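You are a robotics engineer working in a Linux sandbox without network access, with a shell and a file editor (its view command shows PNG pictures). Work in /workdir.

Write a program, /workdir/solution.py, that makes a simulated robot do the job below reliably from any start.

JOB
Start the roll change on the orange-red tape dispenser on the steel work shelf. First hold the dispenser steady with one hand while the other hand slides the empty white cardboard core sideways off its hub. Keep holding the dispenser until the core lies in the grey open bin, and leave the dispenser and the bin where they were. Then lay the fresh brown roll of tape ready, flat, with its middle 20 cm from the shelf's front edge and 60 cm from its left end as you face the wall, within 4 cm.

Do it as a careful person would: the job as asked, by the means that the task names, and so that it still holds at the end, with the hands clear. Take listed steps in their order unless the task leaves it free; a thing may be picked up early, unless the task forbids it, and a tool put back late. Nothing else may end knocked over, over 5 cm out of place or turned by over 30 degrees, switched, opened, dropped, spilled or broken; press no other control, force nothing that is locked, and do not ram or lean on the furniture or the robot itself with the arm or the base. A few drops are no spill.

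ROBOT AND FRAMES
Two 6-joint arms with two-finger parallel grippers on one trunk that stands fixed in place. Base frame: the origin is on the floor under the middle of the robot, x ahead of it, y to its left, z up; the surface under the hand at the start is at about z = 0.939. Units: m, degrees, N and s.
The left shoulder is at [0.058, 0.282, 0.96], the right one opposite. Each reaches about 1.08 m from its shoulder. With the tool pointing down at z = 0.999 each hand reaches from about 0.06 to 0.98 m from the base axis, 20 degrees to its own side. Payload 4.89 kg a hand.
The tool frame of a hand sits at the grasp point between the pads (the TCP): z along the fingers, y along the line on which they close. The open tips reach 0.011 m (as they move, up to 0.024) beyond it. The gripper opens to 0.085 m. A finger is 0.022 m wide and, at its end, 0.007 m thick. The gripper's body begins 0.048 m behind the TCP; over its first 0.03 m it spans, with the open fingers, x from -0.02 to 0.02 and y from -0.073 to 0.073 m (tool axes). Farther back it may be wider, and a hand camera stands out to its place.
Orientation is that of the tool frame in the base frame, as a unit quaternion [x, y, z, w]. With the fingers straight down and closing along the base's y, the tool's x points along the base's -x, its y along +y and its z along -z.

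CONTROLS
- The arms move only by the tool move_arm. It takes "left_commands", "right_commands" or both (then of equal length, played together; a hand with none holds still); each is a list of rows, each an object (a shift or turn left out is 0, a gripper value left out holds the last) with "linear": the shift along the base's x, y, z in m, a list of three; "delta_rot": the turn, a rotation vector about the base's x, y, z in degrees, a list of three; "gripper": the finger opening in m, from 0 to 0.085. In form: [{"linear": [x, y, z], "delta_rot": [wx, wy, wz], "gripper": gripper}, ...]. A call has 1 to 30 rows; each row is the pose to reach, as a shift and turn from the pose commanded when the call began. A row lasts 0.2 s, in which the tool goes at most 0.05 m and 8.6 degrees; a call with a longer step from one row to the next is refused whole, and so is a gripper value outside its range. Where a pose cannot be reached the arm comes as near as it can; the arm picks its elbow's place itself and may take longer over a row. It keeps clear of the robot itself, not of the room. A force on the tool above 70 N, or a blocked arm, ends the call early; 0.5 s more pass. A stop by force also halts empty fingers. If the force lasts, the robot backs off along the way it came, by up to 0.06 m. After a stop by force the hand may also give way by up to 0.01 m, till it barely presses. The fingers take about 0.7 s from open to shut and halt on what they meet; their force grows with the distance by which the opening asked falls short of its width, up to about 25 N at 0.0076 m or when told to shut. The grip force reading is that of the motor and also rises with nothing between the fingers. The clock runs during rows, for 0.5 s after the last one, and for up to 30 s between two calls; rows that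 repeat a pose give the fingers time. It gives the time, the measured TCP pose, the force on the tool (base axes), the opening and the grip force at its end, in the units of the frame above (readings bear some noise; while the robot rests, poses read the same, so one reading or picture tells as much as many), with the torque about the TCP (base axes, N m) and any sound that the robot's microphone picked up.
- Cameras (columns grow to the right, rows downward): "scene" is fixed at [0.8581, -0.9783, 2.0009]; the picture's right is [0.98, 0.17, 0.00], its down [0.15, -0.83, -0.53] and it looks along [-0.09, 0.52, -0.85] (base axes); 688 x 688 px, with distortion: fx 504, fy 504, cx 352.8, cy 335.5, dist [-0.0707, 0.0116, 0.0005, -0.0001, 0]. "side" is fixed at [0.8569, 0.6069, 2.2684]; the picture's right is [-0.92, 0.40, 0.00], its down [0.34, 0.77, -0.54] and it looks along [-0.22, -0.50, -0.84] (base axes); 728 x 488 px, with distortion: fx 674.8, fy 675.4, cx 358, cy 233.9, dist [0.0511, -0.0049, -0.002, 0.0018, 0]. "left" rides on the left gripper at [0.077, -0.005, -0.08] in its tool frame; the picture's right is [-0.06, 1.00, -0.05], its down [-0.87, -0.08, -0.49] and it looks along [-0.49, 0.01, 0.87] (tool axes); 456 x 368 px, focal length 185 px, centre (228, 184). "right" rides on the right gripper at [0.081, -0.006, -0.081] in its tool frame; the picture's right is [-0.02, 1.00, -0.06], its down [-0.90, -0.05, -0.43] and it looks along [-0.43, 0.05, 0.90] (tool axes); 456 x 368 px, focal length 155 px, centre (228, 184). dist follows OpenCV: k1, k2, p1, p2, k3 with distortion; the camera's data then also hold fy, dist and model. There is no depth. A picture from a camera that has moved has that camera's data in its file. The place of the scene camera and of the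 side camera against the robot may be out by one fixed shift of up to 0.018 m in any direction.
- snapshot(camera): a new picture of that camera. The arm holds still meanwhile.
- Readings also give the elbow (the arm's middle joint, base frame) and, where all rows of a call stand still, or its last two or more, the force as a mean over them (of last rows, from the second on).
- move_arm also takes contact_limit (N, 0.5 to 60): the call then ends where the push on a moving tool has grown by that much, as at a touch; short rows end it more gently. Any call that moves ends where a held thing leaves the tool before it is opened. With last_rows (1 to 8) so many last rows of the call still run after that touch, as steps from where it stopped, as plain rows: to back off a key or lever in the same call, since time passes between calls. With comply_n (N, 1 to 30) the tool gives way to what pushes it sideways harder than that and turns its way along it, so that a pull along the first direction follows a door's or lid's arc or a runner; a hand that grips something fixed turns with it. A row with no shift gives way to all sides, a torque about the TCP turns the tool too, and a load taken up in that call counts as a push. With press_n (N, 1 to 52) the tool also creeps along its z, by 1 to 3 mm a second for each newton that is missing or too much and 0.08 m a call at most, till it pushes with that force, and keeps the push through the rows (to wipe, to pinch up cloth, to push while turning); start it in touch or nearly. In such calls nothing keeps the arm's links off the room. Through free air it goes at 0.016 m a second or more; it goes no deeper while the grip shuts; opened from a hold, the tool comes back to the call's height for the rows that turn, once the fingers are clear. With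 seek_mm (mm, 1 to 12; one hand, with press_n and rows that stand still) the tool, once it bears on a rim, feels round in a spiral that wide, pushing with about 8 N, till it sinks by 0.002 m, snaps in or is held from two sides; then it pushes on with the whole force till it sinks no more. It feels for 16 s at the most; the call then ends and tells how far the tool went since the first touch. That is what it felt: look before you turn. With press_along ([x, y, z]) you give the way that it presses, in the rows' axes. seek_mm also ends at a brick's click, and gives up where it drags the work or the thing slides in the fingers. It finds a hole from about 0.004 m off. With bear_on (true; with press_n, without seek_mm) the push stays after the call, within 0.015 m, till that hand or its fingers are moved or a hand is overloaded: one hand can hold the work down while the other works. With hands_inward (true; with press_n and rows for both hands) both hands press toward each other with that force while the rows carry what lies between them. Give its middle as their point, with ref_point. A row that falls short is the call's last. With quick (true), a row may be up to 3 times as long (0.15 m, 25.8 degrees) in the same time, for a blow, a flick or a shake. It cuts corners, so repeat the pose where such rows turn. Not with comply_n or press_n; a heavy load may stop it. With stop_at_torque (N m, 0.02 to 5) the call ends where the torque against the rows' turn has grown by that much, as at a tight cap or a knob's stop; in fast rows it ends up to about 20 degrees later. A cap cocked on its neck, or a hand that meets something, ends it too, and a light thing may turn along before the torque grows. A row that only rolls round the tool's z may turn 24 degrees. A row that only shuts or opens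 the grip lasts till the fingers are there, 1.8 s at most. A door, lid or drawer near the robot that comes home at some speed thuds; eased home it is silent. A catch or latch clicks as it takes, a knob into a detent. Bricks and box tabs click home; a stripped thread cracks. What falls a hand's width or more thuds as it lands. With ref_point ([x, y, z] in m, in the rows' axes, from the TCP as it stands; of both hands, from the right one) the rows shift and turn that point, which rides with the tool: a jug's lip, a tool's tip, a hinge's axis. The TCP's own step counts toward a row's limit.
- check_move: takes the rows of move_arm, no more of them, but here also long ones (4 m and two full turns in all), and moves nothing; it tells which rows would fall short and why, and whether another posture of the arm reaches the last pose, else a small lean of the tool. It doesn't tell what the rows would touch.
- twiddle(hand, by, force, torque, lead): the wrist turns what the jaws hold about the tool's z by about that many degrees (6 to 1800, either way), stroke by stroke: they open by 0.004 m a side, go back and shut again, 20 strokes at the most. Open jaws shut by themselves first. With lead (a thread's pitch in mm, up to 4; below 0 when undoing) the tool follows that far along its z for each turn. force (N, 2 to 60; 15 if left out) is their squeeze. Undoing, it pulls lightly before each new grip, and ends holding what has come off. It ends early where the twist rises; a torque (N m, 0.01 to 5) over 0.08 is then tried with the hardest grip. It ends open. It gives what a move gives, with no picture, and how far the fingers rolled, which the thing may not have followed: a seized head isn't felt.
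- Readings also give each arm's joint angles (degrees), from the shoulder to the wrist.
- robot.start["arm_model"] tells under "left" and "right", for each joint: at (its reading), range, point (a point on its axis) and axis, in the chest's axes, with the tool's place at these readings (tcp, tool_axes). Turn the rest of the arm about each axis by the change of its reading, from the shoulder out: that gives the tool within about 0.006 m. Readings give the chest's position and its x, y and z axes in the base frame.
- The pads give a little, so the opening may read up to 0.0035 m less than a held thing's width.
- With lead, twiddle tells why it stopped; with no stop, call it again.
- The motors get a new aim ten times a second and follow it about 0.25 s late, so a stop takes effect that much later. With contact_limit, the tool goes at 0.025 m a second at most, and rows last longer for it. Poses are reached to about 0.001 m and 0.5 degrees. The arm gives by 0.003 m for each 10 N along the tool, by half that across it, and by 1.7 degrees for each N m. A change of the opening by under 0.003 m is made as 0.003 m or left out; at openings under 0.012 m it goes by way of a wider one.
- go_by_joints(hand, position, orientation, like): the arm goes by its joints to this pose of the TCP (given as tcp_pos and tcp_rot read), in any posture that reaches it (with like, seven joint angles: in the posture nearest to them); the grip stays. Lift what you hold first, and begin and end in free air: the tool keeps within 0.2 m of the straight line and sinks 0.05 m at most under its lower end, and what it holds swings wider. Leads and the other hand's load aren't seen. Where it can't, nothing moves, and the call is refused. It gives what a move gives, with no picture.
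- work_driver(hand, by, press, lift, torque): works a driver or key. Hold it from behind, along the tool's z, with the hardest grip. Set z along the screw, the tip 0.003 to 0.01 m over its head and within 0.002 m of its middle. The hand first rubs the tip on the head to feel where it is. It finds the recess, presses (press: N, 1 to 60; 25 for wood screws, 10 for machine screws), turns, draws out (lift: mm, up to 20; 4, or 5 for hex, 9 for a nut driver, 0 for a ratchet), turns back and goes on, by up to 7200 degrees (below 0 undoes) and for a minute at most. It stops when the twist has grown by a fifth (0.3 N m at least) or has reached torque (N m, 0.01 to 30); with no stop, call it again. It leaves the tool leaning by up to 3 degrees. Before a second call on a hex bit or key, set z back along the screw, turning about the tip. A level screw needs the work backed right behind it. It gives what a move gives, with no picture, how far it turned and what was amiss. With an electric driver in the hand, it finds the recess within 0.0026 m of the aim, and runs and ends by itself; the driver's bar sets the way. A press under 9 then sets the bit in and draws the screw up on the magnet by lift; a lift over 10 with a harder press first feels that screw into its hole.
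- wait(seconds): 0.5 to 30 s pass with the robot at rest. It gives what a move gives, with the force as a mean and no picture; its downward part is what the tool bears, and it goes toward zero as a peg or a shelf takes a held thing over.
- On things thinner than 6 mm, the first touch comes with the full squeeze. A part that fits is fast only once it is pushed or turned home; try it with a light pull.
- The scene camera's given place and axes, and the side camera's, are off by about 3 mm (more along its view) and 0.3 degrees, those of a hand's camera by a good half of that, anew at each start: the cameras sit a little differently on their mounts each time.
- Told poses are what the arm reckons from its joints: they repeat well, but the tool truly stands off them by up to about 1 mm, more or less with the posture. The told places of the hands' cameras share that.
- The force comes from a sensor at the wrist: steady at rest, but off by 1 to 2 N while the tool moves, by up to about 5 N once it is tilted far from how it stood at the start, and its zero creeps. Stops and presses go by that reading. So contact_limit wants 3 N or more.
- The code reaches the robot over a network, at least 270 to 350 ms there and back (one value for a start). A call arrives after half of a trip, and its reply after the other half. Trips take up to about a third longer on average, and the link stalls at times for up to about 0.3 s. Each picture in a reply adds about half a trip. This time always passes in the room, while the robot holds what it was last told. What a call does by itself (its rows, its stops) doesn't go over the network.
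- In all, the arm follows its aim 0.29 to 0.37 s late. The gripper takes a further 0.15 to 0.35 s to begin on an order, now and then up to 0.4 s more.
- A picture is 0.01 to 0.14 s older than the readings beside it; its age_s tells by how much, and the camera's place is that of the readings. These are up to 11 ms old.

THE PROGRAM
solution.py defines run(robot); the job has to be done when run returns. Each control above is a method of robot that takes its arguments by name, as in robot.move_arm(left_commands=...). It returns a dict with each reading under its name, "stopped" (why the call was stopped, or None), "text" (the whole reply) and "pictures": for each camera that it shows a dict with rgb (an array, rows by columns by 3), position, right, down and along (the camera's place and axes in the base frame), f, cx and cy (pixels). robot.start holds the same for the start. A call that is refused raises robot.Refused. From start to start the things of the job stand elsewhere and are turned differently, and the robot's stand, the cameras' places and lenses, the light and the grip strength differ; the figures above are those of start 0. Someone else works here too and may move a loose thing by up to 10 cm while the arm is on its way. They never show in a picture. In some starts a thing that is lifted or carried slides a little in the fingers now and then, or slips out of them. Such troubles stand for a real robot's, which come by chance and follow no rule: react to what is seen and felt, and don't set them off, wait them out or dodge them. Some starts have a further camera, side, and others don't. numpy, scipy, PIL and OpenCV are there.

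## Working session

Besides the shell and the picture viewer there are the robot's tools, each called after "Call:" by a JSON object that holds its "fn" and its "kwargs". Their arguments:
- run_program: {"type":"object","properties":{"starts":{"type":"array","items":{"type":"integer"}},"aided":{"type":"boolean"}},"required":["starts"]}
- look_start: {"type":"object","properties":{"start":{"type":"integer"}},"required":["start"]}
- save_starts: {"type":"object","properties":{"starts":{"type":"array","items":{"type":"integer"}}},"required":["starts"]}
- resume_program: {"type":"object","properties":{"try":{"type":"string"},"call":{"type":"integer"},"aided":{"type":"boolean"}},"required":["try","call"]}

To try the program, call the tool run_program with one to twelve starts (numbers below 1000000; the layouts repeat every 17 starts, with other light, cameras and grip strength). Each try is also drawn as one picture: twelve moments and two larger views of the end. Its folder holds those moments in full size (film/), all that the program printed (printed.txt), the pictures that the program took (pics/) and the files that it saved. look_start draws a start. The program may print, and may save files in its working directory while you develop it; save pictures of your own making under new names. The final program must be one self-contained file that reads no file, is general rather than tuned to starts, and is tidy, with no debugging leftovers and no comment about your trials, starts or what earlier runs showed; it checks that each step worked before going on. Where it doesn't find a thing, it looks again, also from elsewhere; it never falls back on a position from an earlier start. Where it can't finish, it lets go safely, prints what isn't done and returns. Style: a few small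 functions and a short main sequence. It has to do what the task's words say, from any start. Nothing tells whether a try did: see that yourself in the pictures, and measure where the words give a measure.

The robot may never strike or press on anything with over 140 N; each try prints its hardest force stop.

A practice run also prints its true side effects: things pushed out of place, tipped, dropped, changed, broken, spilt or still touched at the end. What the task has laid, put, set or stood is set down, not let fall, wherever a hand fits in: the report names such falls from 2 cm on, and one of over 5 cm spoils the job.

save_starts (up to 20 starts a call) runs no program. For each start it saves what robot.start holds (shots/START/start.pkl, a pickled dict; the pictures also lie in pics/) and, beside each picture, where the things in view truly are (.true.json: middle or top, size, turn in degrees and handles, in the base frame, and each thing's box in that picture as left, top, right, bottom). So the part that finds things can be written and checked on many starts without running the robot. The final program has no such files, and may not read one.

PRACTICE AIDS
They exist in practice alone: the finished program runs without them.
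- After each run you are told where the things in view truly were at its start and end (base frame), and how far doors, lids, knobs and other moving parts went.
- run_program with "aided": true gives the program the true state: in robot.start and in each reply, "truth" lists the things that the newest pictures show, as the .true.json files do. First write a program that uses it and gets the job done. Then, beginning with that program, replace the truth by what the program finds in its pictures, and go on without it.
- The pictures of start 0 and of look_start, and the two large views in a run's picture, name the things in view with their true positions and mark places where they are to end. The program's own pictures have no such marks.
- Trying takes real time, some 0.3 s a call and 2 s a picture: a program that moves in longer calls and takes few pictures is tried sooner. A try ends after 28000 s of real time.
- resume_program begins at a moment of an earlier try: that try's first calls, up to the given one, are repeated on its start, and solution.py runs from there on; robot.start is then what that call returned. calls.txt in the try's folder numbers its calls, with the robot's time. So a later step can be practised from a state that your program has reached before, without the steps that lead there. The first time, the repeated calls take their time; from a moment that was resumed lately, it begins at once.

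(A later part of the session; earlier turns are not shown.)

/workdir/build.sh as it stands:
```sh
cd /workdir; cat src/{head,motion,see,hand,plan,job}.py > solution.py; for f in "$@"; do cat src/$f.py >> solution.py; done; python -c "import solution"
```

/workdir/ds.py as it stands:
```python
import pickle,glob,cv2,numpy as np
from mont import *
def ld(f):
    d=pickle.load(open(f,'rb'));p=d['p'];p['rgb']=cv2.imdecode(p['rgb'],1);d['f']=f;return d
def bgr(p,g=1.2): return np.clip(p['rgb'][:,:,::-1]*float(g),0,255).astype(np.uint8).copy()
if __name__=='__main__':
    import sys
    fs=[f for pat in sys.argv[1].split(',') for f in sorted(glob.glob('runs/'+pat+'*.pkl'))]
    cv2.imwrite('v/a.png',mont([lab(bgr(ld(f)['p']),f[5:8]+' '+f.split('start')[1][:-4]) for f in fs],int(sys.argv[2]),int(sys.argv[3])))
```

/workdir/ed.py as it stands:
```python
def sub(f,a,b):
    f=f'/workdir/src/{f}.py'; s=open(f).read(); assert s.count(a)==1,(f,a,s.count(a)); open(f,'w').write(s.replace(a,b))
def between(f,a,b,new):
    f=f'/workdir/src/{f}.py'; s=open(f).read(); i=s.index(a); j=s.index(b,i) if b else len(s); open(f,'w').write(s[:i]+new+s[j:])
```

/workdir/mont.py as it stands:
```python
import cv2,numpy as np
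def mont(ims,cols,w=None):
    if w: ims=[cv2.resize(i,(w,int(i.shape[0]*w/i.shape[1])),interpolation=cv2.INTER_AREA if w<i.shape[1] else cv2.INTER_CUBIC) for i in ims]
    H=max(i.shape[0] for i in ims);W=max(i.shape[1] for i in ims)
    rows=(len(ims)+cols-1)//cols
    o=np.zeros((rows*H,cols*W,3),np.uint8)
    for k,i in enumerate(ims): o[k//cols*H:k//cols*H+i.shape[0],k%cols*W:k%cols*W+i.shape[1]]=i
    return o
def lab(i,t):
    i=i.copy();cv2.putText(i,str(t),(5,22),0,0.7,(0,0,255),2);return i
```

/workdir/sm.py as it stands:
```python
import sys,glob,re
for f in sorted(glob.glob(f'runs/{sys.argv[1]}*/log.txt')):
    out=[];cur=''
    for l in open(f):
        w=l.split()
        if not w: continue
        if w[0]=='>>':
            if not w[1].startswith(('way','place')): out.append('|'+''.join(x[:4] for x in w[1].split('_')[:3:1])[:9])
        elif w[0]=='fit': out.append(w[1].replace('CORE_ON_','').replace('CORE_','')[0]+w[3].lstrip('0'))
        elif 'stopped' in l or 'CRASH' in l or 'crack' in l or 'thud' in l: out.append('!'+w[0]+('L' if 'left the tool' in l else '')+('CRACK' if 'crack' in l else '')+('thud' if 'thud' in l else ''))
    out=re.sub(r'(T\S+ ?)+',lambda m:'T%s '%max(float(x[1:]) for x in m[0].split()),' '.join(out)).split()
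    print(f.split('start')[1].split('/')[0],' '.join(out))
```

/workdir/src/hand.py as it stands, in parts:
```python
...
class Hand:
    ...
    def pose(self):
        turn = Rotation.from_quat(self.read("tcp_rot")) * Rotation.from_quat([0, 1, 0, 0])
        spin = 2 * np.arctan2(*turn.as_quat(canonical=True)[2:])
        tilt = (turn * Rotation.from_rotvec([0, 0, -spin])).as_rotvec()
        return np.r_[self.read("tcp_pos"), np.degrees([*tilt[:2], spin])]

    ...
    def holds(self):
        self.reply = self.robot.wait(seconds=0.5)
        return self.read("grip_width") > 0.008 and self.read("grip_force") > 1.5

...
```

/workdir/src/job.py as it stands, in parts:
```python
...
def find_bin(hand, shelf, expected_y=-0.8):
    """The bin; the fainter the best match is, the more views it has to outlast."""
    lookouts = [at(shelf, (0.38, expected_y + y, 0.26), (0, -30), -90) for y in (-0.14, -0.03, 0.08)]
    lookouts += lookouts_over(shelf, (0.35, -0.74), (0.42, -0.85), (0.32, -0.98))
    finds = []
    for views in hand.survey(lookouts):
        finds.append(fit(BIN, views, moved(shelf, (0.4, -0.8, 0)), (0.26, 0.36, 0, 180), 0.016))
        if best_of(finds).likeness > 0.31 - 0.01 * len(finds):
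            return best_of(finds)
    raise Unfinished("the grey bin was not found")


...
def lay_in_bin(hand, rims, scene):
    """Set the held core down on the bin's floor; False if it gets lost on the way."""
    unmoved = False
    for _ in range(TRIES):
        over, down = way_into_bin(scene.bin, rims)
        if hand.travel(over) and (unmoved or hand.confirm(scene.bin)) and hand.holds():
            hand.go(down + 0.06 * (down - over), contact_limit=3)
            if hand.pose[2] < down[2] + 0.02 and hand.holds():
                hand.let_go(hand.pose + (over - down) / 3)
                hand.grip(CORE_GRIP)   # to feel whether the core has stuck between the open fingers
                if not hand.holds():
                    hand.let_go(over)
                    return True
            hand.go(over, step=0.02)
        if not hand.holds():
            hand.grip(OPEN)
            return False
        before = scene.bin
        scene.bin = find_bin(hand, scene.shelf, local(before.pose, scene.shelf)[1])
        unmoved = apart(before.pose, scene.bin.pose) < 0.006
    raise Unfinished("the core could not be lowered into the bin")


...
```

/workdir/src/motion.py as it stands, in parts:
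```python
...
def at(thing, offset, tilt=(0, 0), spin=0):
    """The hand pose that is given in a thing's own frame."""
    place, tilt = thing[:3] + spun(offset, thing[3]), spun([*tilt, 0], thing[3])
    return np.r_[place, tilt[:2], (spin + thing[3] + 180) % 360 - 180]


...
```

View /workdir/v/a.png

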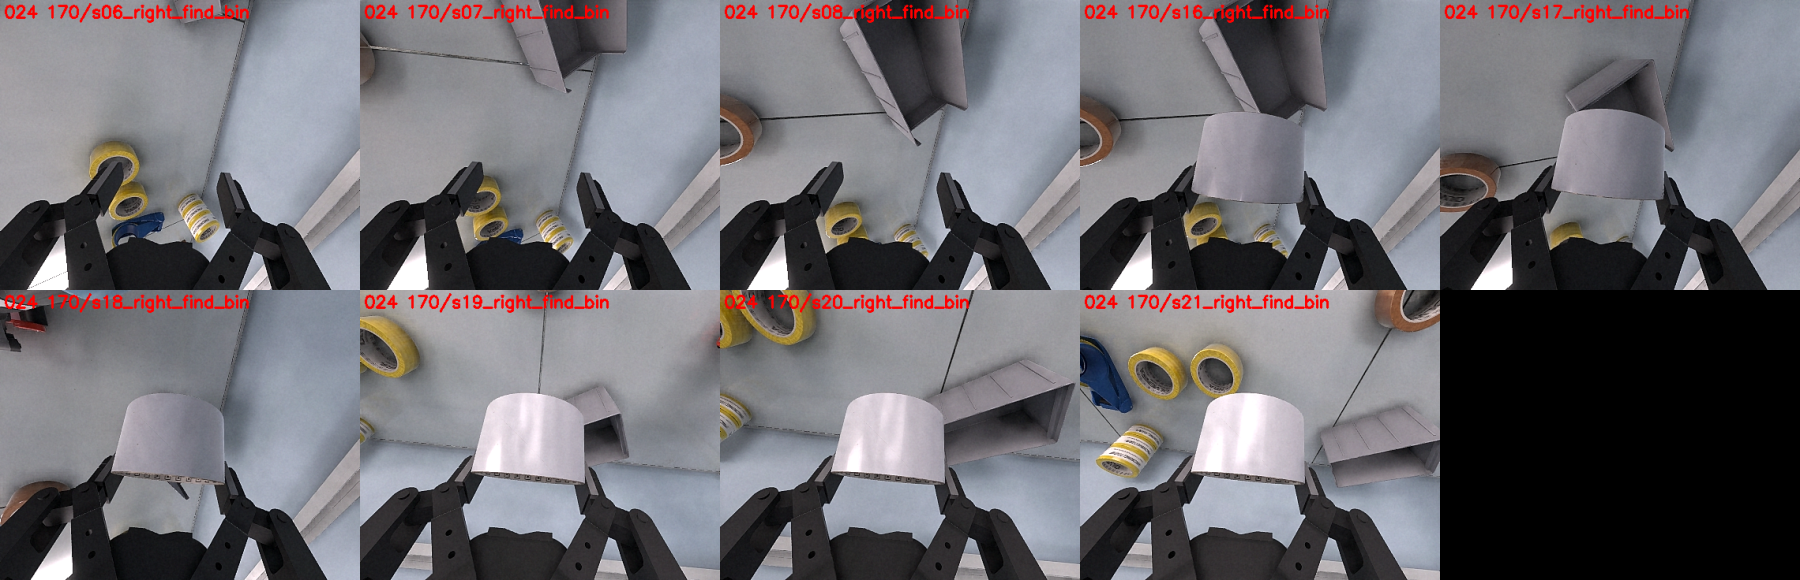

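```bash
cd /workdir && python ds.py '024_start177/s1[3-9]*,024_start177/s2[0-2]*' 5 360; sed -n '/>> take_core/,/^55 /p' runs/024_start177/log.txt | grep -v "snap\|fit\|>>\|<<" | cut -c1-130
```

```text
27 r 60.1 18 [0.5753, 0.1635, 1.0334] e [0.3, 0.3, -0.4] F [-1.0, 1.2, -0.3] w 0.0853 0.0  
29 r 66.1 3 [0.5555, 0.2268, 0.9872] e [-0.3, -0.5, 0.4] F [-0.9, 1.2, 0.3] w 0.0853 0.1  
31 r 69.9 8 [0.5554, 0.2266, 0.9875] e [-0.1, -0.2, 0.3] F [-0.4, 1.5, 0.4] w 0.0813 21.8  
32 wait [0.0788, 70.3, 0.0808, 20.8] 
33 r 72.9 3 [0.5571, 0.2276, 0.9973] e [0.3, -0.0, -0.5] F [-1.6, 1.0, -1.0] w 0.0813 22.0  
34 r 76.8 14 [0.5781, 0.1614, 0.9978] e [0.3, 0.6, -0.0] F [-1.1, 1.5, -0.6] w 0.0796 6.6  
35 r 87.2 30 [0.8377, -0.0675, 1.1533] e [0.4, -0.1, -0.0] F [0.4, 2.0, -0.1] w 0.0792 4.2  
36 r 91.2 15 [0.9761, -0.191, 1.1437] e [-0.8, -0.4, 0.5] F [0.6, 2.2, 1.0] w 0.0792 4.1  
38 wait [0.0788, 70.5, 0.0792, 5.1] 
39 r 100.2 30 [0.8505, -0.2918, 1.188] e [-0.2, -0.0, 0.2] F [1.0, 1.6, 0.7] w 0.0788 3.9  
40 r 104.1 14 [0.7944, -0.3367, 1.2031] e [-0.1, 0.3, -0.2] F [1.0, 0.6, 0.7] w 0.0788 4.7  
42 r 106.6 5 [0.7931, -0.2273, 1.2033] e [0.1, -0.3, -0.0] F [1.0, 0.5, 1.0] w 0.0788 4.7  
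44 r 120.2 30 [0.8793, -0.1763, 1.1684] e [0.3, 0.4, -0.4] F [0.4, 0.9, 1.4] w 0.0788 4.7  
45 r 124.0 14 [0.9175, -0.154, 1.1435] e [-0.0, 0.0, 0.5] F [-0.1, 1.3, 1.6] w 0.0788 4.5  
47 wait [0.0788, 70.2, 0.0788, 4.3] 
48 r 133.0 30 [0.8325, -0.2518, 1.1879] e [0.3, 0.0, 0.1] F [1.0, 1.8, 0.9] w 0.0788 4.5  
49 r 136.8 14 [0.7935, -0.2954, 1.2033] e [-0.4, 0.2, -0.0] F [1.3, 1.0, 0.5] w 0.0788 4.3  
51 r 139.3 5 [0.792, -0.1855, 1.2035] e [-0.4, 0.1, 0.2] F [1.0, 0.3, 0.6] w 0.0788 5.2  
53 r 152.7 30 [0.8863, -0.1567, 1.1688] e [0.9, -0.2, -0.1] F [0.6, 1.4, 0.1] w 0.0788 5.2  
54 r 156.5 14 [0.927, -0.1439, 1.1432] e [-0.3, -0.5, -0.4] F [0.2, 1.3, 0.4] w 0.0788 4.5  
55 wait [0.0788, 70.2, 0.0788, 4.5] 
```

View /workdir/v/a.png

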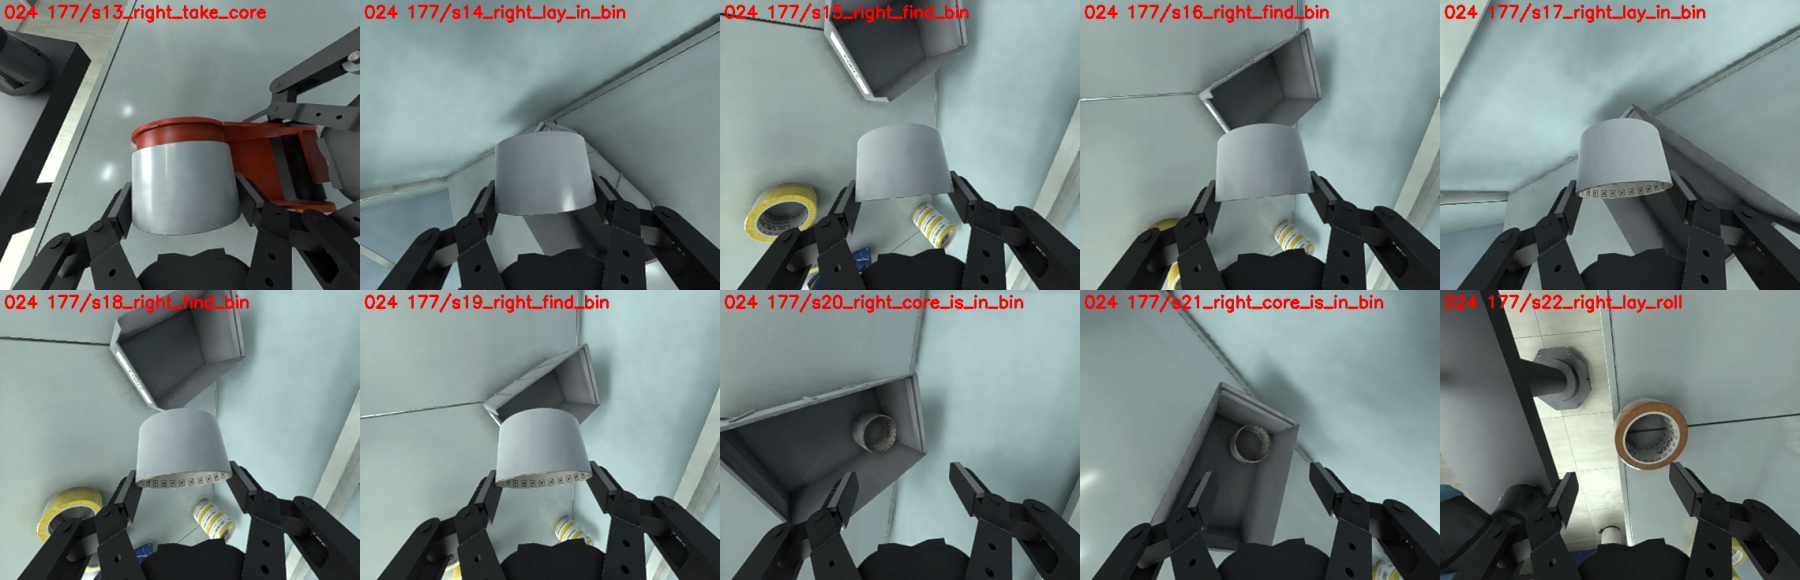

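```bash
cd /workdir && python - <<'E'
from ed import *
sub('job','''    lookouts = [at(shelf, (0.38, expected_y + y, 0.26), (0, -30), -90) for y in (-0.14, -0.03, 0.08)]
''','''    lookouts = [at(shelf, (0.38, expected_y + y, 0.26), (0, -30), -90)   # these look past a held core
                for y in (-0.16, -0.06, -0.26, 0.04)]
''')
sub('job','''            if hand.pose[2] < down[2] + 0.02 and hand.holds():
''','''            slide = 0.04 if unmoved else 0.02   # a core that has slid in the fingers touches early
            if hand.pose[2] < down[2] + slide and hand.holds():
''')
E
bash build.sh dev dev3 dev4
```

```text
(no output)
```

Call:
{"fn": "run_program", "kwargs": {"starts": [179,180,181,182,183,184,185,186,187]}}

```text
start 179: the program ran to its end; ended at 194 s after 80 calls; force stops 0; side effects: none; picture: runs/025_start179/film.png
truly, at the start (base frame, m): tape dispenser middle [0.589, 0.227, 0.968], turned -79.0 degrees; empty tape core middle [0.545, 0.214, 0.988], turned 11.0 degrees; core bin top [0.994, -0.259, 0.948], turned -23.0 degrees; roll of packing tape middle [0.564, -0.144, 0.968], turned -83.0 degrees; front work shelf top [0.535, -0.427, 0.944], turned -88.0 degrees; right hub arm middle [0.562, 0.238, 0.989], turned to -0.0 degrees (shut 0.0, open 42.0); roll of packing tape middle [0.726, -0.446, 0.968], turned 112.0 degrees; right tape roller middle [0.67, 0.242, 0.96], turned to 0.0 degrees (shut 0.0, open 360.0); roll of packing tape middle [0.751, -0.585, 0.968], turned -138.0 degrees
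truly, at the end (base frame, m): tape dispenser middle [0.589, 0.227, 0.968], turned -79.0 degrees; empty tape core middle [1.004, -0.234, 0.989], turned 10.0 degrees; core bin top [0.994, -0.259, 0.948], turned -23.0 degrees; roll of packing tape middle [0.592, 0.004, 0.968], turned -82.0 degrees; front work shelf top [0.535, -0.427, 0.944], turned -88.0 degrees; right hub arm middle [0.561, 0.238, 0.989], turned to -0.0 degrees (shut 0.0, open 42.0); right tape roller middle [0.67, 0.242, 0.96], turned to -0.0 degrees (shut 0.0, open 360.0)
truly, parts that move: right hub arm turns from 0 (shut) to 42 (open) degrees: -0 at the start, -0 to 4.1 on the way, -0 at the end; right tape roller turns from 0 (shut) to 360 (open) degrees: 0 at the start, 0 to 0 on the way, -0 at the end; blue hub arm turns from 0 (shut) to 42 (open) degrees: 1.6 at the start, 1.6 to 1.6 on the way, 1.6 at the end; tape end turns from 0 (shut) to 110 (open) degrees: -0 at the start, -0 to 24.1 on the way, -0 at the end; tape end turns from 0 (shut) to 110 (open) degrees: -0 at the start, -0 to -0 on the way, -0 at the end; tape end turns from 0 (shut) to 110 (open) degrees: 0 at the start, 0 to 0 on the way, 0 at the end; blue tape roller turns from 0 (shut) to 360 (open) degrees: 0 at the start, 0 to 0 on the way, 0 at the end; tape end turns from 0 (shut) to 110 (open) degrees: 24.1 at the start, 24.1 to 24.1 on the way, 24.1 at the end
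Done: the core lies in the bin and the fresh roll is ready.

start 180: the program ran to its end; ended at 182 s after 76 calls; force stops 0; side effects: none; picture: runs/025_start180/film.png
truly, at the start (base frame, m): tape dispenser middle [0.559, 0.234, 0.956], turned -75.0 degrees; empty tape core middle [0.516, 0.217, 0.976], turned 15.0 degrees; core bin top [0.723, -0.351, 0.936], turned -53.0 degrees; roll of packing tape middle [0.517, -0.254, 0.956], turned -70.0 degrees; front work shelf top [0.502, -0.434, 0.932], turned -90.0 degrees; right hub arm middle [0.531, 0.243, 0.977], turned to -0.0 degrees (shut 0.0, open 42.0); tape end middle [0.567, -0.242, 0.956], turned to -0.0 degrees (shut 0.0, open 110.0); brown tape end middle [0.541, -0.209, 0.956], turned to 0.0 degrees (shut 0.0, open 110.0); right tape roller middle [0.639, 0.255, 0.948], turned to 0.0 degrees (shut 0.0, open 360.0); core bin middle [0.723, -0.351, 0.994], turned -53.0 degrees
truly, at the end (base frame, m): tape dispenser middle [0.559, 0.234, 0.956], turned -75.0 degrees; empty tape core middle [0.737, -0.323, 0.977], turned -9.0 degrees; roll of packing tape middle [0.578, -0.005, 0.956], turned -71.0 degrees; front work shelf top [0.502, -0.434, 0.932], turned -90.0 degrees; right hub arm middle [0.531, 0.243, 0.977], turned to -0.0 degrees (shut 0.0, open 42.0); tape end middle [0.629, 0.007, 0.956], turned to 0.0 degrees (shut 0.0, open 110.0); tape end middle [0.62, 0.027, 0.956], turned to 0.0 degrees (shut 0.0, open 110.0); brown tape end middle [0.603, 0.041, 0.956], turned to 0.0 degrees (shut 0.0, open 110.0); right tape roller middle [0.638, 0.256, 0.948], turned to -0.1 degrees (shut 0.0, open 360.0); core bin middle [0.723, -0.351, 0.995], turned -53.0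 degrees
truly, parts that move: right hub arm turns from 0 (shut) to 42 (open) degrees: -0 at the start, -0 to 3.7 on the way, -0 at the end; tape end turns from 0 (shut) to 110 (open) degrees: -0 at the start, -0 to -0 on the way, 0 at the end; brown tape end turns from 0 (shut) to 110 (open) degrees: 0 at the start, 0 to 0 on the way, 0 at the end; right tape roller turns from 0 (shut) to 360 (open) degrees: 0 at the start, -0.1 to 0 on the way, -0.1 at the end; tape end turns from 0 (shut) to 110 (open) degrees: -0 at the start, -0 to -0 on the way, -0 at the end; tape end turns from 0 (shut) to 110 (open) degrees: -0 at the start, -0 to -0 on the way, -0 at the end; tape end turns from 0 (shut) to 110 (open) degrees: -0 at the start, -0 to -0 on the way, -0 at the end; tape end turns from 0 (shut) to 110 (open) degrees: -0 at the start, -0 to -0 on the way, -0 at the end
Done: the core lies in the bin and the fresh roll is ready.

start 181: the program ran to its end; ended at 178 s after 74 calls; force stops 0; side effects: none; picture: runs/025_start181/film.png
truly, at the start (base frame, m): tape dispenser middle [0.607, 0.193, 0.961], turned -90.0 degrees; empty tape core middle [0.562, 0.189, 0.981], turned 0.0 degrees; core bin top [0.821, -0.246, 0.941], turned -173.0 degrees; roll of packing tape middle [0.588, -0.234, 0.961], turned -79.0 degrees; front work shelf top [0.51, -0.46, 0.937], turned -92.0 degrees; tape end middle [0.64, -0.23, 0.961], turned to -0.0 degrees (shut 0.0, open 110.0); tape end middle [0.634, -0.209, 0.961], turned to -0.0 degrees (shut 0.0, open 110.0); brown tape end middle [0.62, -0.193, 0.961], turned to 0.0 degrees (shut 0.0, open 110.0); tape end middle [0.654, -0.537, 0.961], turned to 0.0 degrees (shut 0.0, open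 110.0); right hub arm middle [0.582, 0.21, 0.982], turned to -0.0 degrees (shut 0.0, open 42.0); core bin middle [0.821, -0.246, 0.999], turned -173.0 degrees; tape end middle [0.645, -0.579, 0.961], turned to 0.0 degrees (shut 0.0, open 110.0); roll of packing tape middle [0.696, -0.568, 0.961], turned 108.0 degrees; right tape roller middle [0.69, 0.193, 0.953], turned to 0.0 degrees (shut 0.0, open 360.0); roll of packing tape middle [0.711, -0.709, 0.961], turned -142.0 degrees
truly, at the end (base frame, m): tape dispenser middle [0.607, 0.194, 0.961], turned -90.0 degrees; empty tape core middle [0.82, -0.209, 0.982], turned -31.0 degrees; roll of packing tape middle [0.599, -0.036, 0.961], turned -80.0 degrees; front work shelf top [0.51, -0.46, 0.937], turned -92.0 degrees; right hub arm middle [0.582, 0.21, 0.982], turned to -0.0 degrees (shut 0.0, open 42.0); tape end middle [0.651, -0.033, 0.961], turned to 0.0 degrees (shut 0.0, open 110.0); tape end middle [0.645, -0.012, 0.961], turned to 0.0 degrees (shut 0.0, open 110.0); brown tape end middle [0.631, 0.005, 0.961], turned to 0.0 degrees (shut 0.0, open 110.0); right tape roller middle [0.69, 0.193, 0.953], turned to 0.0 degrees (shut 0.0, open 360.0); core bin middle [0.821, -0.245, 0.999], turned -173.0 degrees
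truly, parts that move: tape end turns from 0 (shut) to 110 (open) degrees: -0 at the start, -0 to -0 on the way, -0 at the end; tape end turns from 0 (shut) to 110 (open) degrees: -0 at the start, -0 to -0 on the way, -0 at the end; brown tape end turns from 0 (shut) to 110 (open) degrees: 0 at the start, 0 to 0 on the way, 0 at the end; tape end turns from 0 (shut) to 110 (open) degrees: 0 at the start, 0 to 0 on the way, 0 at the end; right hub arm turns from 0 (shut) to 42 (open) degrees: -0 at the start, -0 to 3.6 on the way, -0 at the end; tape end turns from 0 (shut) to 110 (open) degrees: 0 at the start, 0 to 0 on the way, 0 at the end; right tape roller turns from 0 (shut) to 360 (open) degrees: 0 at the start, 0 to 0 on the way, 0 at the end; tape end turns from 0 (shut) to 110 (open) degrees: -0 at the start, -0 to -0 on the way, -0 at the end
Done: the core lies in the bin and the fresh roll is ready.

start 182: the program ran to its end; ended at 196 s after 80 calls; force stops 0; side effects: none; picture: runs/025_start182/film.png
truly, at the start (base frame, m): tape dispenser middle [0.62, 0.215, 0.97], turned -104.0 degrees; empty tape core middle [0.575, 0.222, 0.99], turned -14.0 degrees; core bin top [0.793, -0.081, 0.95], turned 80.0 degrees; roll of packing tape middle [0.531, -0.119, 0.97], turned -88.0 degrees; front work shelf top [0.496, -0.431, 0.946], turned -94.0 degrees; right hub arm middle [0.6, 0.236, 0.991], turned to -0.0 degrees (shut 0.0, open 42.0); brown tape end middle [0.569, -0.083, 0.97], turned to 0.0 degrees (shut 0.0, open 110.0); tape end middle [0.58, -0.101, 0.97], turned to -0.0 degrees (shut 0.0, open 110.0); tape end middle [0.583, -0.123, 0.97], turned to -0.0 degrees (shut 0.0, open 110.0); right tape roller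 middle [0.7, 0.195, 0.962], turned to 0.0 degrees (shut 0.0, open 360.0); core bin middle [0.793, -0.081, 1.009], turned 80.0 degrees; tape end middle [0.643, -0.428, 0.97], turned to 0.0 degrees (shut 0.0, open 110.0)
truly, at the end (base frame, m): tape dispenser middle [0.62, 0.215, 0.97], turned -103.0 degrees; empty tape core middle [0.836, -0.089, 0.991], turned -142.0 degrees; core bin top [0.793, -0.081, 0.95], turned 80.0 degrees; roll of packing tape middle [0.603, -0.011, 0.97], turned -88.0 degrees; front work shelf top [0.496, -0.431, 0.946], turned -94.0 degrees; right hub arm middle [0.6, 0.237, 0.991], turned to -0.0 degrees (shut 0.0, open 42.0); tape end middle [0.654, -0.014, 0.97], turned to 0.0 degrees (shut 0.0, open 110.0); tape end middle [0.651, 0.007, 0.97], turned to 0.0 degrees (shut 0.0, open 110.0); brown tape end middle [0.64, 0.025, 0.97], turned to 0.0 degrees (shut 0.0, open 110.0); right tape roller middle [0.7, 0.196, 0.962], turned to 0.0 degrees (shut 0.0, open 360.0); core bin middle [0.793, -0.081, 1.009], turned 80.0 degrees; tape end middle [0.643, -0.428, 0.97], turned to 0.0 degrees (shut 0.0, open 110.0); roll of packing tape middle [0.684, -0.46, 0.97], turned 106.0 degrees
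truly, parts that move: right hub arm turns from 0 (shut) to 42 (open) degrees: -0 at the start, -0 to 3.6 on the way, -0 at the end; brown tape end turns from 0 (shut) to 110 (open) degrees: 0 at the start, 0 to 0 on the way, 0 at the end; tape end turns from 0 (shut) to 110 (open) degrees: -0 at the start, -0 to -0 on the way, -0 at the end; tape end turns from 0 (shut) to 110 (open) degrees: -0 at the start, -0 to -0 on the way, 0 at the end; right tape roller turns from 0 (shut) to 360 (open) degrees: 0 at the start, 0 to 0 on the way, 0 at the end; tape end turns from 0 (shut) to 110 (open) degrees: 0 at the start, 0 to 0 on the way, 0 at the end; blue hub arm turns from 0 (shut) to 42 (open) degrees: 1.6 at the start, 1.6 to 1.6 on the way, 1.6 at the end; tape end turns from 0 (shut) to 110 (open) degrees: -0 at the start, -0 to -0 on the way, -0 at the end
Done: the core lies in the bin and the fresh roll is ready.

start 183: the program ran to its end; ended at 178 s after 74 calls; force stops 0; side effects: none; picture: runs/025_start183/film.png
truly, at the start (base frame, m): tape dispenser middle [0.569, 0.272, 0.959], turned -102.0 degrees; empty tape core middle [0.524, 0.278, 0.98], turned -12.0 degrees; core bin top [0.892, -0.146, 0.939], turned -177.0 degrees; roll of packing tape middle [0.58, -0.156, 0.959], turned -62.0 degrees; front work shelf top [0.551, -0.398, 0.936], turned -86.0 degrees; right hub arm middle [0.548, 0.293, 0.98], turned to -0.0 degrees (shut 0.0, open 42.0); right tape roller middle [0.65, 0.255, 0.952], turned to 0.0 degrees (shut 0.0, open 360.0)
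truly, at the end (base frame, m): tape dispenser middle [0.569, 0.273, 0.959], turned -102.0 degrees; empty tape core middle [0.908, -0.106, 0.98], turned 46.0 degrees; core bin top [0.892, -0.146, 0.94], turned -177.0 degrees; roll of packing tape middle [0.6, 0.035, 0.959], turned -63.0 degrees; front work shelf top [0.551, -0.398, 0.936], turned -86.0 degrees; right hub arm middle [0.548, 0.294, 0.98], turned to -0.0 degrees (shut 0.0, open 42.0); right tape roller middle [0.65, 0.256, 0.952], turned to 0.0 degrees (shut 0.0, open 360.0); core bin middle [0.892, -0.146, 0.998], turned -177.0 degrees
truly, parts that move: right hub arm turns from 0 (shut) to 42 (open) degrees: -0 at the start, -0 to 3.5 on the way, -0 at the end; right tape roller turns from 0 (shut) to 360 (open) degrees: 0 at the start, 0 to 0 on the way, 0 at the end; right tape end turns from 0 (shut) to 110 (open) degrees: 0 at the start, 0 to 0 on the way, 0 at the end; tape end turns from 0 (shut) to 110 (open) degrees: -0 at the start, -0 to -0 on the way, -0 at the end; brown tape end turns from 0 (shut) to 110 (open) degrees: 0 at the start, 0 to 0 on the way, 0 at the end
Done: the core lies in the bin and the fresh roll is ready.

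start 184: the program ran to its end; ended at 195 s after 78 calls; force stops 0; side effects: none; picture: runs/025_start184/film.png
truly, at the start (base frame, m): tape dispenser middle [0.586, 0.197, 0.964], turned -84.0 degrees; empty tape core middle [0.541, 0.188, 0.984], turned 6.0 degrees; core bin top [0.842, -0.106, 0.944], turned -177.0 degrees; roll of packing tape middle [0.615, -0.179, 0.964], turned -84.0 degrees; front work shelf top [0.546, -0.469, 0.94], turned -88.0 degrees; brown tape end middle [0.65, -0.141, 0.964], turned to 0.0 degrees (shut 0.0, open 110.0); tape end middle [0.663, -0.158, 0.964], turned to -0.0 degrees (shut 0.0, open 110.0); tape end middle [0.667, -0.179, 0.964], turned to -0.0 degrees (shut 0.0, open 110.0); right hub arm middle [0.56, 0.21, 0.985], turned to -0.0 degrees (shut 0.0, open 42.0); right tape roller middle [0.668, 0.205, 0.956], turned to 0.0 degrees (shut 0.0, open 360.0)
truly, at the end (base frame, m): tape dispenser middle [0.586, 0.196, 0.964], turned -84.0 degrees; empty tape core middle [0.847, -0.056, 0.985], turned 45.0 degrees; roll of packing tape middle [0.608, -0.038, 0.964], turned -83.0 degrees; front work shelf top [0.546, -0.469, 0.94], turned -88.0 degrees; right hub arm middle [0.56, 0.21, 0.985], turned to -0.0 degrees (shut 0.0, open 42.0); tape end middle [0.66, -0.037, 0.964], turned to 0.0 degrees (shut 0.0, open 110.0); tape end middle [0.656, -0.016, 0.964], turned to -0.0 degrees (shut 0.0, open 110.0); brown tape end middle [0.643, 0.001, 0.964], turned to 0.0 degrees (shut 0.0, open 110.0); right tape roller middle [0.668, 0.205, 0.956], turned to -0.0 degrees (shut 0.0, open 360.0); core bin middle [0.842, -0.106, 1.003], turned -177.0 degrees
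truly, parts that move: brown tape end turns from 0 (shut) to 110 (open) degrees: 0 at the start, 0 to 0 on the way, 0 at the end; tape end turns from 0 (shut) to 110 (open) degrees: -0 at the start, -0 to -0 on the way, -0 at the end; tape end turns from 0 (shut) to 110 (open) degrees: -0 at the start, -0 to -0 on the way, -0 at the end; right hub arm turns from 0 (shut) to 42 (open) degrees: -0 at the start, -0 to 3.8 on the way, -0 at the end; right tape roller turns from 0 (shut) to 360 (open) degrees: 0 at the start, 0 to 0 on the way, -0 at the end; tape end turns from 0 (shut) to 110 (open) degrees: 0 at the start, 0 to 0 on the way, 0 at the end; blue hub arm turns from 0 (shut) to 42 (open) degrees: 1.6 at the start, 1.6 to 1.6 on the way, 1.6 at the end; tape end turns from 0 (shut) to 110 (open) degrees: -0 at the start, -0 to -0 on the way, -0 at the end
Done: the core lies in the bin and the fresh roll is ready.

start 185: the program ran to its end; ended at 306 s after 106 calls; force stops 0; side effects: none; picture: runs/025_start185/film.png
truly, at the start (base frame, m): tape dispenser middle [0.563, 0.241, 0.962], turned -83.0 degrees; empty tape core middle [0.519, 0.232, 0.982], turned 7.0 degrees; core bin top [0.905, -0.197, 0.942], turned 180.0 degrees; roll of packing tape middle [0.601, -0.188, 0.962], turned -86.0 degrees; front work shelf top [0.55, -0.418, 0.938], turned -87.0 degrees; right hub arm middle [0.537, 0.254, 0.983], turned to -0.0 degrees (shut 0.0, open 42.0); right tape roller middle [0.645, 0.251, 0.954], turned to 0.0 degrees (shut 0.0, open 360.0); brown tape end middle [0.637, -0.151, 0.962], turned to 0.0 degrees (shut 0.0, open 110.0)
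truly, at the end (base frame, m): tape dispenser middle [0.563, 0.242, 0.962], turned -83.0 degrees; empty tape core middle [0.901, -0.151, 0.983], turned 41.0 degrees; core bin top [0.905, -0.197, 0.942], turned 180.0 degrees; roll of packing tape middle [0.601, -0.188, 0.962], turned -86.0 degrees; front work shelf top [0.55, -0.418, 0.938], turned -87.0 degrees; right hub arm middle [0.537, 0.255, 0.983], turned to -0.0 degrees (shut 0.0, open 42.0); right tape roller middle [0.645, 0.252, 0.954], turned to 0.0 degrees (shut 0.0, open 360.0); brown tape end middle [0.637, -0.151, 0.962], turned to 0.0 degrees (shut 0.0, open 110.0)
truly, parts that move: right hub arm turns from 0 (shut) to 42 (open) degrees: -0 at the start, -0 to 3.4 on the way, -0 at the end; right tape roller turns from 0 (shut) to 360 (open) degrees: 0 at the start, 0 to 0 on the way, 0 at the end; brown tape end turns from 0 (shut) to 110 (open) degrees: 0 at the start, 0 to 0 on the way, 0 at the end; tape end turns from 0 (shut) to 110 (open) degrees: -0 at the start, -0 to -0 on the way, -0 at the end; tape end turns from 0 (shut) to 110 (open) degrees: -0 at the start, -0 to -0 on the way, -0 at the end; tape end turns from 0 (shut) to 110 (open) degrees: -0 at the start, -0 to -0 on the way, -0 at the end; tape end turns from 0 (shut) to 110 (open) degrees: -0 at the start, -0 to -0 on the way, -0 at the end; tape end turns from 0 (shut) to 110 (open) degrees: -0 at the start, -0 to -0 on the way, -0 at the end
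Not done: the core is not in the bin and the fresh roll is not laid ready, because the core could not be taken to the bin.

start 186: the program ran to its end; ended at 184 s after 74 calls; force stops 0; side effects: none; picture: runs/025_start186/film.png
truly, at the start (base frame, m): tape dispenser middle [0.622, 0.12, 0.963], turned -112.0 degrees; empty tape core middle [0.578, 0.133, 0.983], turned -22.0 degrees; core bin top [0.903, -0.365, 0.943], turned -144.0 degrees; roll of packing tape middle [0.558, -0.307, 0.963], turned -104.0 degrees; front work shelf top [0.48, -0.523, 0.939], turned -96.0 degrees; right hub arm middle [0.605, 0.145, 0.984], turned to -0.0 degrees (shut 0.0, open 42.0); right tape roller middle [0.698, 0.089, 0.955], turned to 0.0 degrees (shut 0.0, open 360.0)
truly, at the end (base frame, m): tape dispenser middle [0.622, 0.12, 0.963], turned -112.0 degrees; empty tape core middle [0.879, -0.335, 0.983], turned -16.0 degrees; core bin top [0.903, -0.365, 0.943], turned -144.0 degrees; roll of packing tape middle [0.603, -0.107, 0.963], turned -104.0 degrees; front work shelf top [0.48, -0.523, 0.939], turned -96.0 degrees; right hub arm middle [0.604, 0.145, 0.984], turned to -0.0 degrees (shut 0.0, open 42.0); right tape roller middle [0.698, 0.09, 0.955], turned to -0.0 degrees (shut 0.0, open 360.0)
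truly, parts that move: right hub arm turns from 0 (shut) to 42 (open) degrees: -0 at the start, -0 to 4 on the way, -0 at the end; right tape roller turns from 0 (shut) to 360 (open) degrees: 0 at the start, 0 to 0 on the way, -0 at the end; tape end turns from 0 (shut) to 110 (open) degrees: -0 at the start, -0 to -0 on the way, -0 at the end; tape end turns from 0 (shut) to 110 (open) degrees: -0 at the start, -0 to -0 on the way, -0 at the end; tape end turns from 0 (shut) to 110 (open) degrees: -0 at the start, -0 to -0 on the way, -0 at the end; brown tape end turns from 0 (shut) to 110 (open) degrees: 0 at the start, 0 to 0 on the way, 0 at the end; tape end turns from 0 (shut) to 110 (open) degrees: -0 at the start, -0 to -0 on the way, -0 at the end
Done: the core lies in the bin and the fresh roll is ready.

start 187: the program ran to its end; ended at 200 s after 77 calls; force stops 0; side effects: none; picture: runs/025_start187/film.png
truly, at the start (base frame, m): tape dispenser middle [0.577, 0.274, 0.963], turned -88.0 degrees; empty tape core middle [0.532, 0.268, 0.983], turned 2.0 degrees; roll of packing tape middle [0.604, -0.109, 0.963], turned -69.0 degrees; front work shelf top [0.569, -0.39, 0.939], turned -84.0 degrees; right hub arm middle [0.552, 0.289, 0.984], turned to -0.0 degrees (shut 0.0, open 42.0); right tape roller middle [0.66, 0.277, 0.955], turned to 0.0 degrees (shut 0.0, open 360.0)
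truly, at the end (base frame, m): tape dispenser middle [0.577, 0.275, 0.963], turned -88.0 degrees; empty tape core middle [0.911, 0.024, 0.967], turned -98.0 degrees; roll of packing tape middle [0.598, 0.045, 0.963], turned -68.0 degrees; front work shelf top [0.569, -0.39, 0.939], turned -84.0 degrees; right hub arm middle [0.551, 0.29, 0.984], turned to -0.0 degrees (shut 0.0, open 42.0); right tape roller middle [0.66, 0.278, 0.955], turned to -0.0 degrees (shut 0.0, open 360.0); core bin middle [0.917, 0.027, 1.002], turned 38.0 degrees
truly, parts that move: right hub arm turns from 0 (shut) to 42 (open) degrees: -0 at the start, -0 to 3.3 on the way, -0 at the end; right tape roller turns from 0 (shut) to 360 (open) degrees: 0 at the start, 0 to 0 on the way, -0 at the end; tape end turns from 0 (shut) to 110 (open) degrees: -0 at the start, -0 to -0 on the way, -0 at the end; tape end turns from 0 (shut) to 110 (open) degrees: 0 at the start, 0 to 0 on the way, 0 at the end; tape end turns from 0 (shut) to 110 (open) degrees: 0 at the start, 0 to 0 on the way, 0 at the end; tape end turns from 0 (shut) to 110 (open) degrees: 0 at the start, 0 to 0 on the way, -0 at the end; tape end turns from 0 (shut) to 110 (open) degrees: -0 at the start, -0 to -0 on the way, -0 at the end; tape end turns from 0 (shut) to 110 (open) degrees: -0 at the start, -0 to -0 on the way, -0 at the end
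Done: the core lies in the bin and the fresh roll is ready.
```

```bash
cd /workdir && python sm.py 025
```

```text
179 |finddisp D.43 D.16 D.48 |findshel F.59 L.35 |findbin B.37 |findroll R.61 R.23 |holddisp D.63 D.42 |takecore E.64 E.63 |layinbin B.15 |findbin B.37 B.25 |findbin B.46 !51 |coreisin E.62 E.62 F.13 |layroll R.63 R.45 !74 |findroll R.2 R.63
180 |finddisp D.5 D.17 D.53 |findshel F.53 L.56 |findbin B.32 |findroll R.57 R.23 |holddisp D.62 D.45 |takecore E.57 E.41 |layinbin B.13 |findbin B.3 B.36 B.27 !47 |coreisin E.57 E.57 F.13 |layroll R.53 R.27 !70 |findroll R.19 R.61
181 |finddisp D.17 D.49 D.53 |findshel F.63 L.58 |findbin B.43 |findroll R.2 R.6 |holddisp D.64 D.53 |takecore E.62 E.65 |layinbin B.27 |findbin B.33 B.46 !45 |coreisin E.66 E.66 F.21 |layroll R.64 R.46 !68 |findroll R.25 R.68
182 |finddisp D.18 D.45 D.48 |findshel F.63 L.61 |findbin B.19 B.16 B.29 |findroll R.65 R.3 |holddisp D.61 D.44 |takecore E.64 E.6 |layinbin B.35 |findbin B.48 B.31 !50 |coreisin E.57 E.57 F.19 |layroll R.62 R.47 !74 |findroll R.17 R.64
183 |finddisp D.6 D.16 D.6 |findshel F.49 L.57 |findbin B.61 |findroll R.23 R.57 |holddisp D.66 D.45 |takecore E.64 E.69 |layinbin B.33 |findbin B.48 B.34 !45 |coreisin E.61 E.61 F.19 |layroll R.64 R.46 !68 |findroll R.16 R.62
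184 |finddisp D.43 D.18 D.47 |findshel F.64 L.38 |findbin B.25 B.2 B.31 |findroll R.21 R.62 |holddisp D.62 D.45 |takecore E.6 E.62 |layinbin B.24 |findbin B.35 B.21 !49 |coreisin E.63 E.63 F.19 |layroll R.65 R.45 !72 |findroll R.27 R.65
185 |finddisp D.53 D.17 D.55 |findshel F.64 L.55 |findbin B.54 |findroll R.15 R.56 |holddisp D.62 D.51 |takecore E.67 E.46 |layinbin B.38 |findbin B.48 B.35 !45 |coreisin E.25 E.25 F.13 |corebyhub T0.32 |takecore T0.39 !63 |corebyhub T0.33 |takecore T0.3 |corebyhub T0.32 |takecore T0.28 |corebyhub T0.31 |takecore T0.27 |corebyhub T0.32 !104
186 |finddisp D.13 D.48 D.5 |findshel F.45 L.37 |findbin B.47 |findroll R.24 R.49 |holddisp D.59 D.51 |takecore E.5 E.47 |layinbin B.24 |findbin B.4 B.38 !45 |coreisin E.52 E.52 F.12 |layroll R.52 R.33 !68 |findroll R.16 R.55
187 |finddisp D.61 D.16 D.61 |findshel F.54 L.71 |findbin B.3 B.15 |findroll R.24 R.62 |holddisp D.63 D.52 |takecore E.63 E.61 |layinbin B.23 |findbin B.45 B.36 !48 |coreisin E.23 E.23 F.45 |layroll R.61 R.37 !71 |findroll R.23 R.65
```

```bash
cd /workdir && python ds.py '025_start185/s*core_is_in_bin,025_start185/s2[0-3]*' 3 600; sed -n '/>> core_is_in_bin/,/^66 /p' runs/025_start185/log.txt | cut -c1-150
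```

```text
>> core_is_in_bin
53 r 125.2 11 [0.9046, -0.1985, 1.1387] e [0.1, -0.3, 0.7] F [-0.5, 0.3, 1.4] w 0.0853 0.1  
54 snap 18 right
55 r 128.9 11 [0.9047, -0.1983, 1.1379] e [0.2, -0.1, -0.1] F [0.3, 0.0, 1.4] w 0.0853 0.0  
56 snap 19 right
   fit CORE_ON_EDGE 2 0.25 [0.9312, -0.188, 0.942, -139.759] d [26.7, 10.1, 0.0, 40.4]
   fit CORE_ON_EDGE 2 0.25 [0.9312, -0.188, 0.942, -139.7264] d [0.0, 0.0, 0.0, 0.0]
   fit CORE_FLAT 2 0.13 [0.9103, -0.1569, 0.942, -180.1388] d [5.8, 41.3, 0.0, 0.0]
<< core_is_in_bin 0.0
>> core_by_hub
57 r 134.3 14 [0.5405, 0.0436, 1.0913] e [-0.6, 0.4, -0.2] F [1.3, 1.4, 0.1] w 0.0853 0.0  
58 snap 20 right
59 r 137.3 8 [0.5275, 0.1556, 1.0513] e [0.1, -0.8, -0.2] F [0.5, 1.6, 0.3] w 0.0853 0.1  
60 snap 21 right
   fit T 4 0.23 [0.5178, 0.2426, 0.9302, 22.8883] d [-4.7, 45.5, -11.3, 16.0]
   fit T 4 0.2 [0.5237, 0.2289, 0.9491, 20.0498] d [1.2, 31.8, 7.6, 13.2]
   fit T 4 0.28 [0.5201, 0.2474, 0.9318, 13.8496] d [-2.4, 50.3, -9.7, 7.0]
   fit T 4 0.26 [0.523, 0.2319, 0.9542, 20.0322] d [0.5, 34.8, 12.7, 13.2]
   fit T 4 0.22 [0.5177, 0.2324, 0.9143, 14.3633] d [-4.8, 35.3, -27.2, 7.5]
   fit T 4 0.22 [0.5195, 0.2444, 0.9391, 14.1944] d [-3.0, 47.3, -2.4, 7.3]
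   fit T 4 0.23 [0.5215, 0.2349, 0.9464, 14.863] d [-1.0, 37.8, 4.9, 8.0]
   fit T 4 0.24 [0.5201, 0.24, 0.9421, 12.5584] d [-2.4, 42.9, 0.6, 5.7]
   fit T 4 0.27 [0.5188, 0.2451, 0.9395, 11.0854] d [-3.7, 48.0, -2.0, 4.2]
   fit T 4 0.31 [0.5182, 0.2477, 0.9404, 9.2417] d [-4.3, 50.6, -1.1, 2.4]
   fit T 4 0.32 [0.5157, 0.256, 0.9286, 8.3804] d [-6.8, 58.8, -12.9, 1.5]
   fit T 4 0.3 [0.5143, 0.2621, 0.9217, 7.1258] d [-8.2, 65.0, -19.8, 0.3]
   fit T 4 0.16 [0.5346, 0.1719, 0.9736, 1.0402] d [12.1, -25.2, 32.1, -5.8]
   fit T 4 0.2 [0.517, 0.2308, 0.9072, 3.2175] d [-5.6, 33.7, -34.3, -3.7]
   fit T 4 0.13 [0.5148, 0.2368, 0.9107, -3.4863] d [-7.7, 39.7, -30.8, -10.4]
   fit T 4 0.16 [0.5204, 0.2301, 0.9654, -5.3579] d [-2.1, 33.0, 23.9, -12.2]
   fit T 4 0.18 [0.5197, 0.2332, 0.9589, -8.5146] d [-2.9, 36.1, 17.4, -15.4]
   fit T 4 0.17 [0.5217, 0.2348, 0.9542, 4.6944] d [-0.8, 37.7, 12.7, -2.2]
   fit T 4 0.16 [0.5195, 0.235, 0.9526, -1.5229] d [-3.0, 37.9, 11.1, -8.4]
>> take_core
61 r 156.7 8 [0.5273, 0.1817, 1.0165] e [0.5, 0.9, -0.0] F [1.1, 1.3, -0.5] w 0.0853 0.1  
62 snap 22 right
   fit T 1 0.39 [0.5157, 0.2563, 0.9286, 8.3804] d [0.0, 0.4, 0.0, 0.0]
63 r 162.5 3 [0.5173, 0.2452, 0.9722] e [-0.0, -0.3, 2.7] F [0.2, 2.0, 1.1] w 0.0853 0.0 stopped in row 3 (right hand): the force on the tool changed 
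64 r 165.0 8 [0.5173, 0.2451, 0.9723] e [0.0, -0.1, 0.1] F [0.2, 1.9, 0.4] w 0.0853 0.1  
65 r 167.1 6 [0.5266, 0.1812, 1.0169] e [-0.2, 0.0, 0.4] F [1.6, 1.7, -0.5] w 0.0853 0.2  
>> core_by_hub
66 r 170.0 10 [0.5409, 0.0428, 1.0911] e [-0.2, -0.4, -0.4] F [1.0, 1.6, 0.6] w 0.0853 0.0  
```

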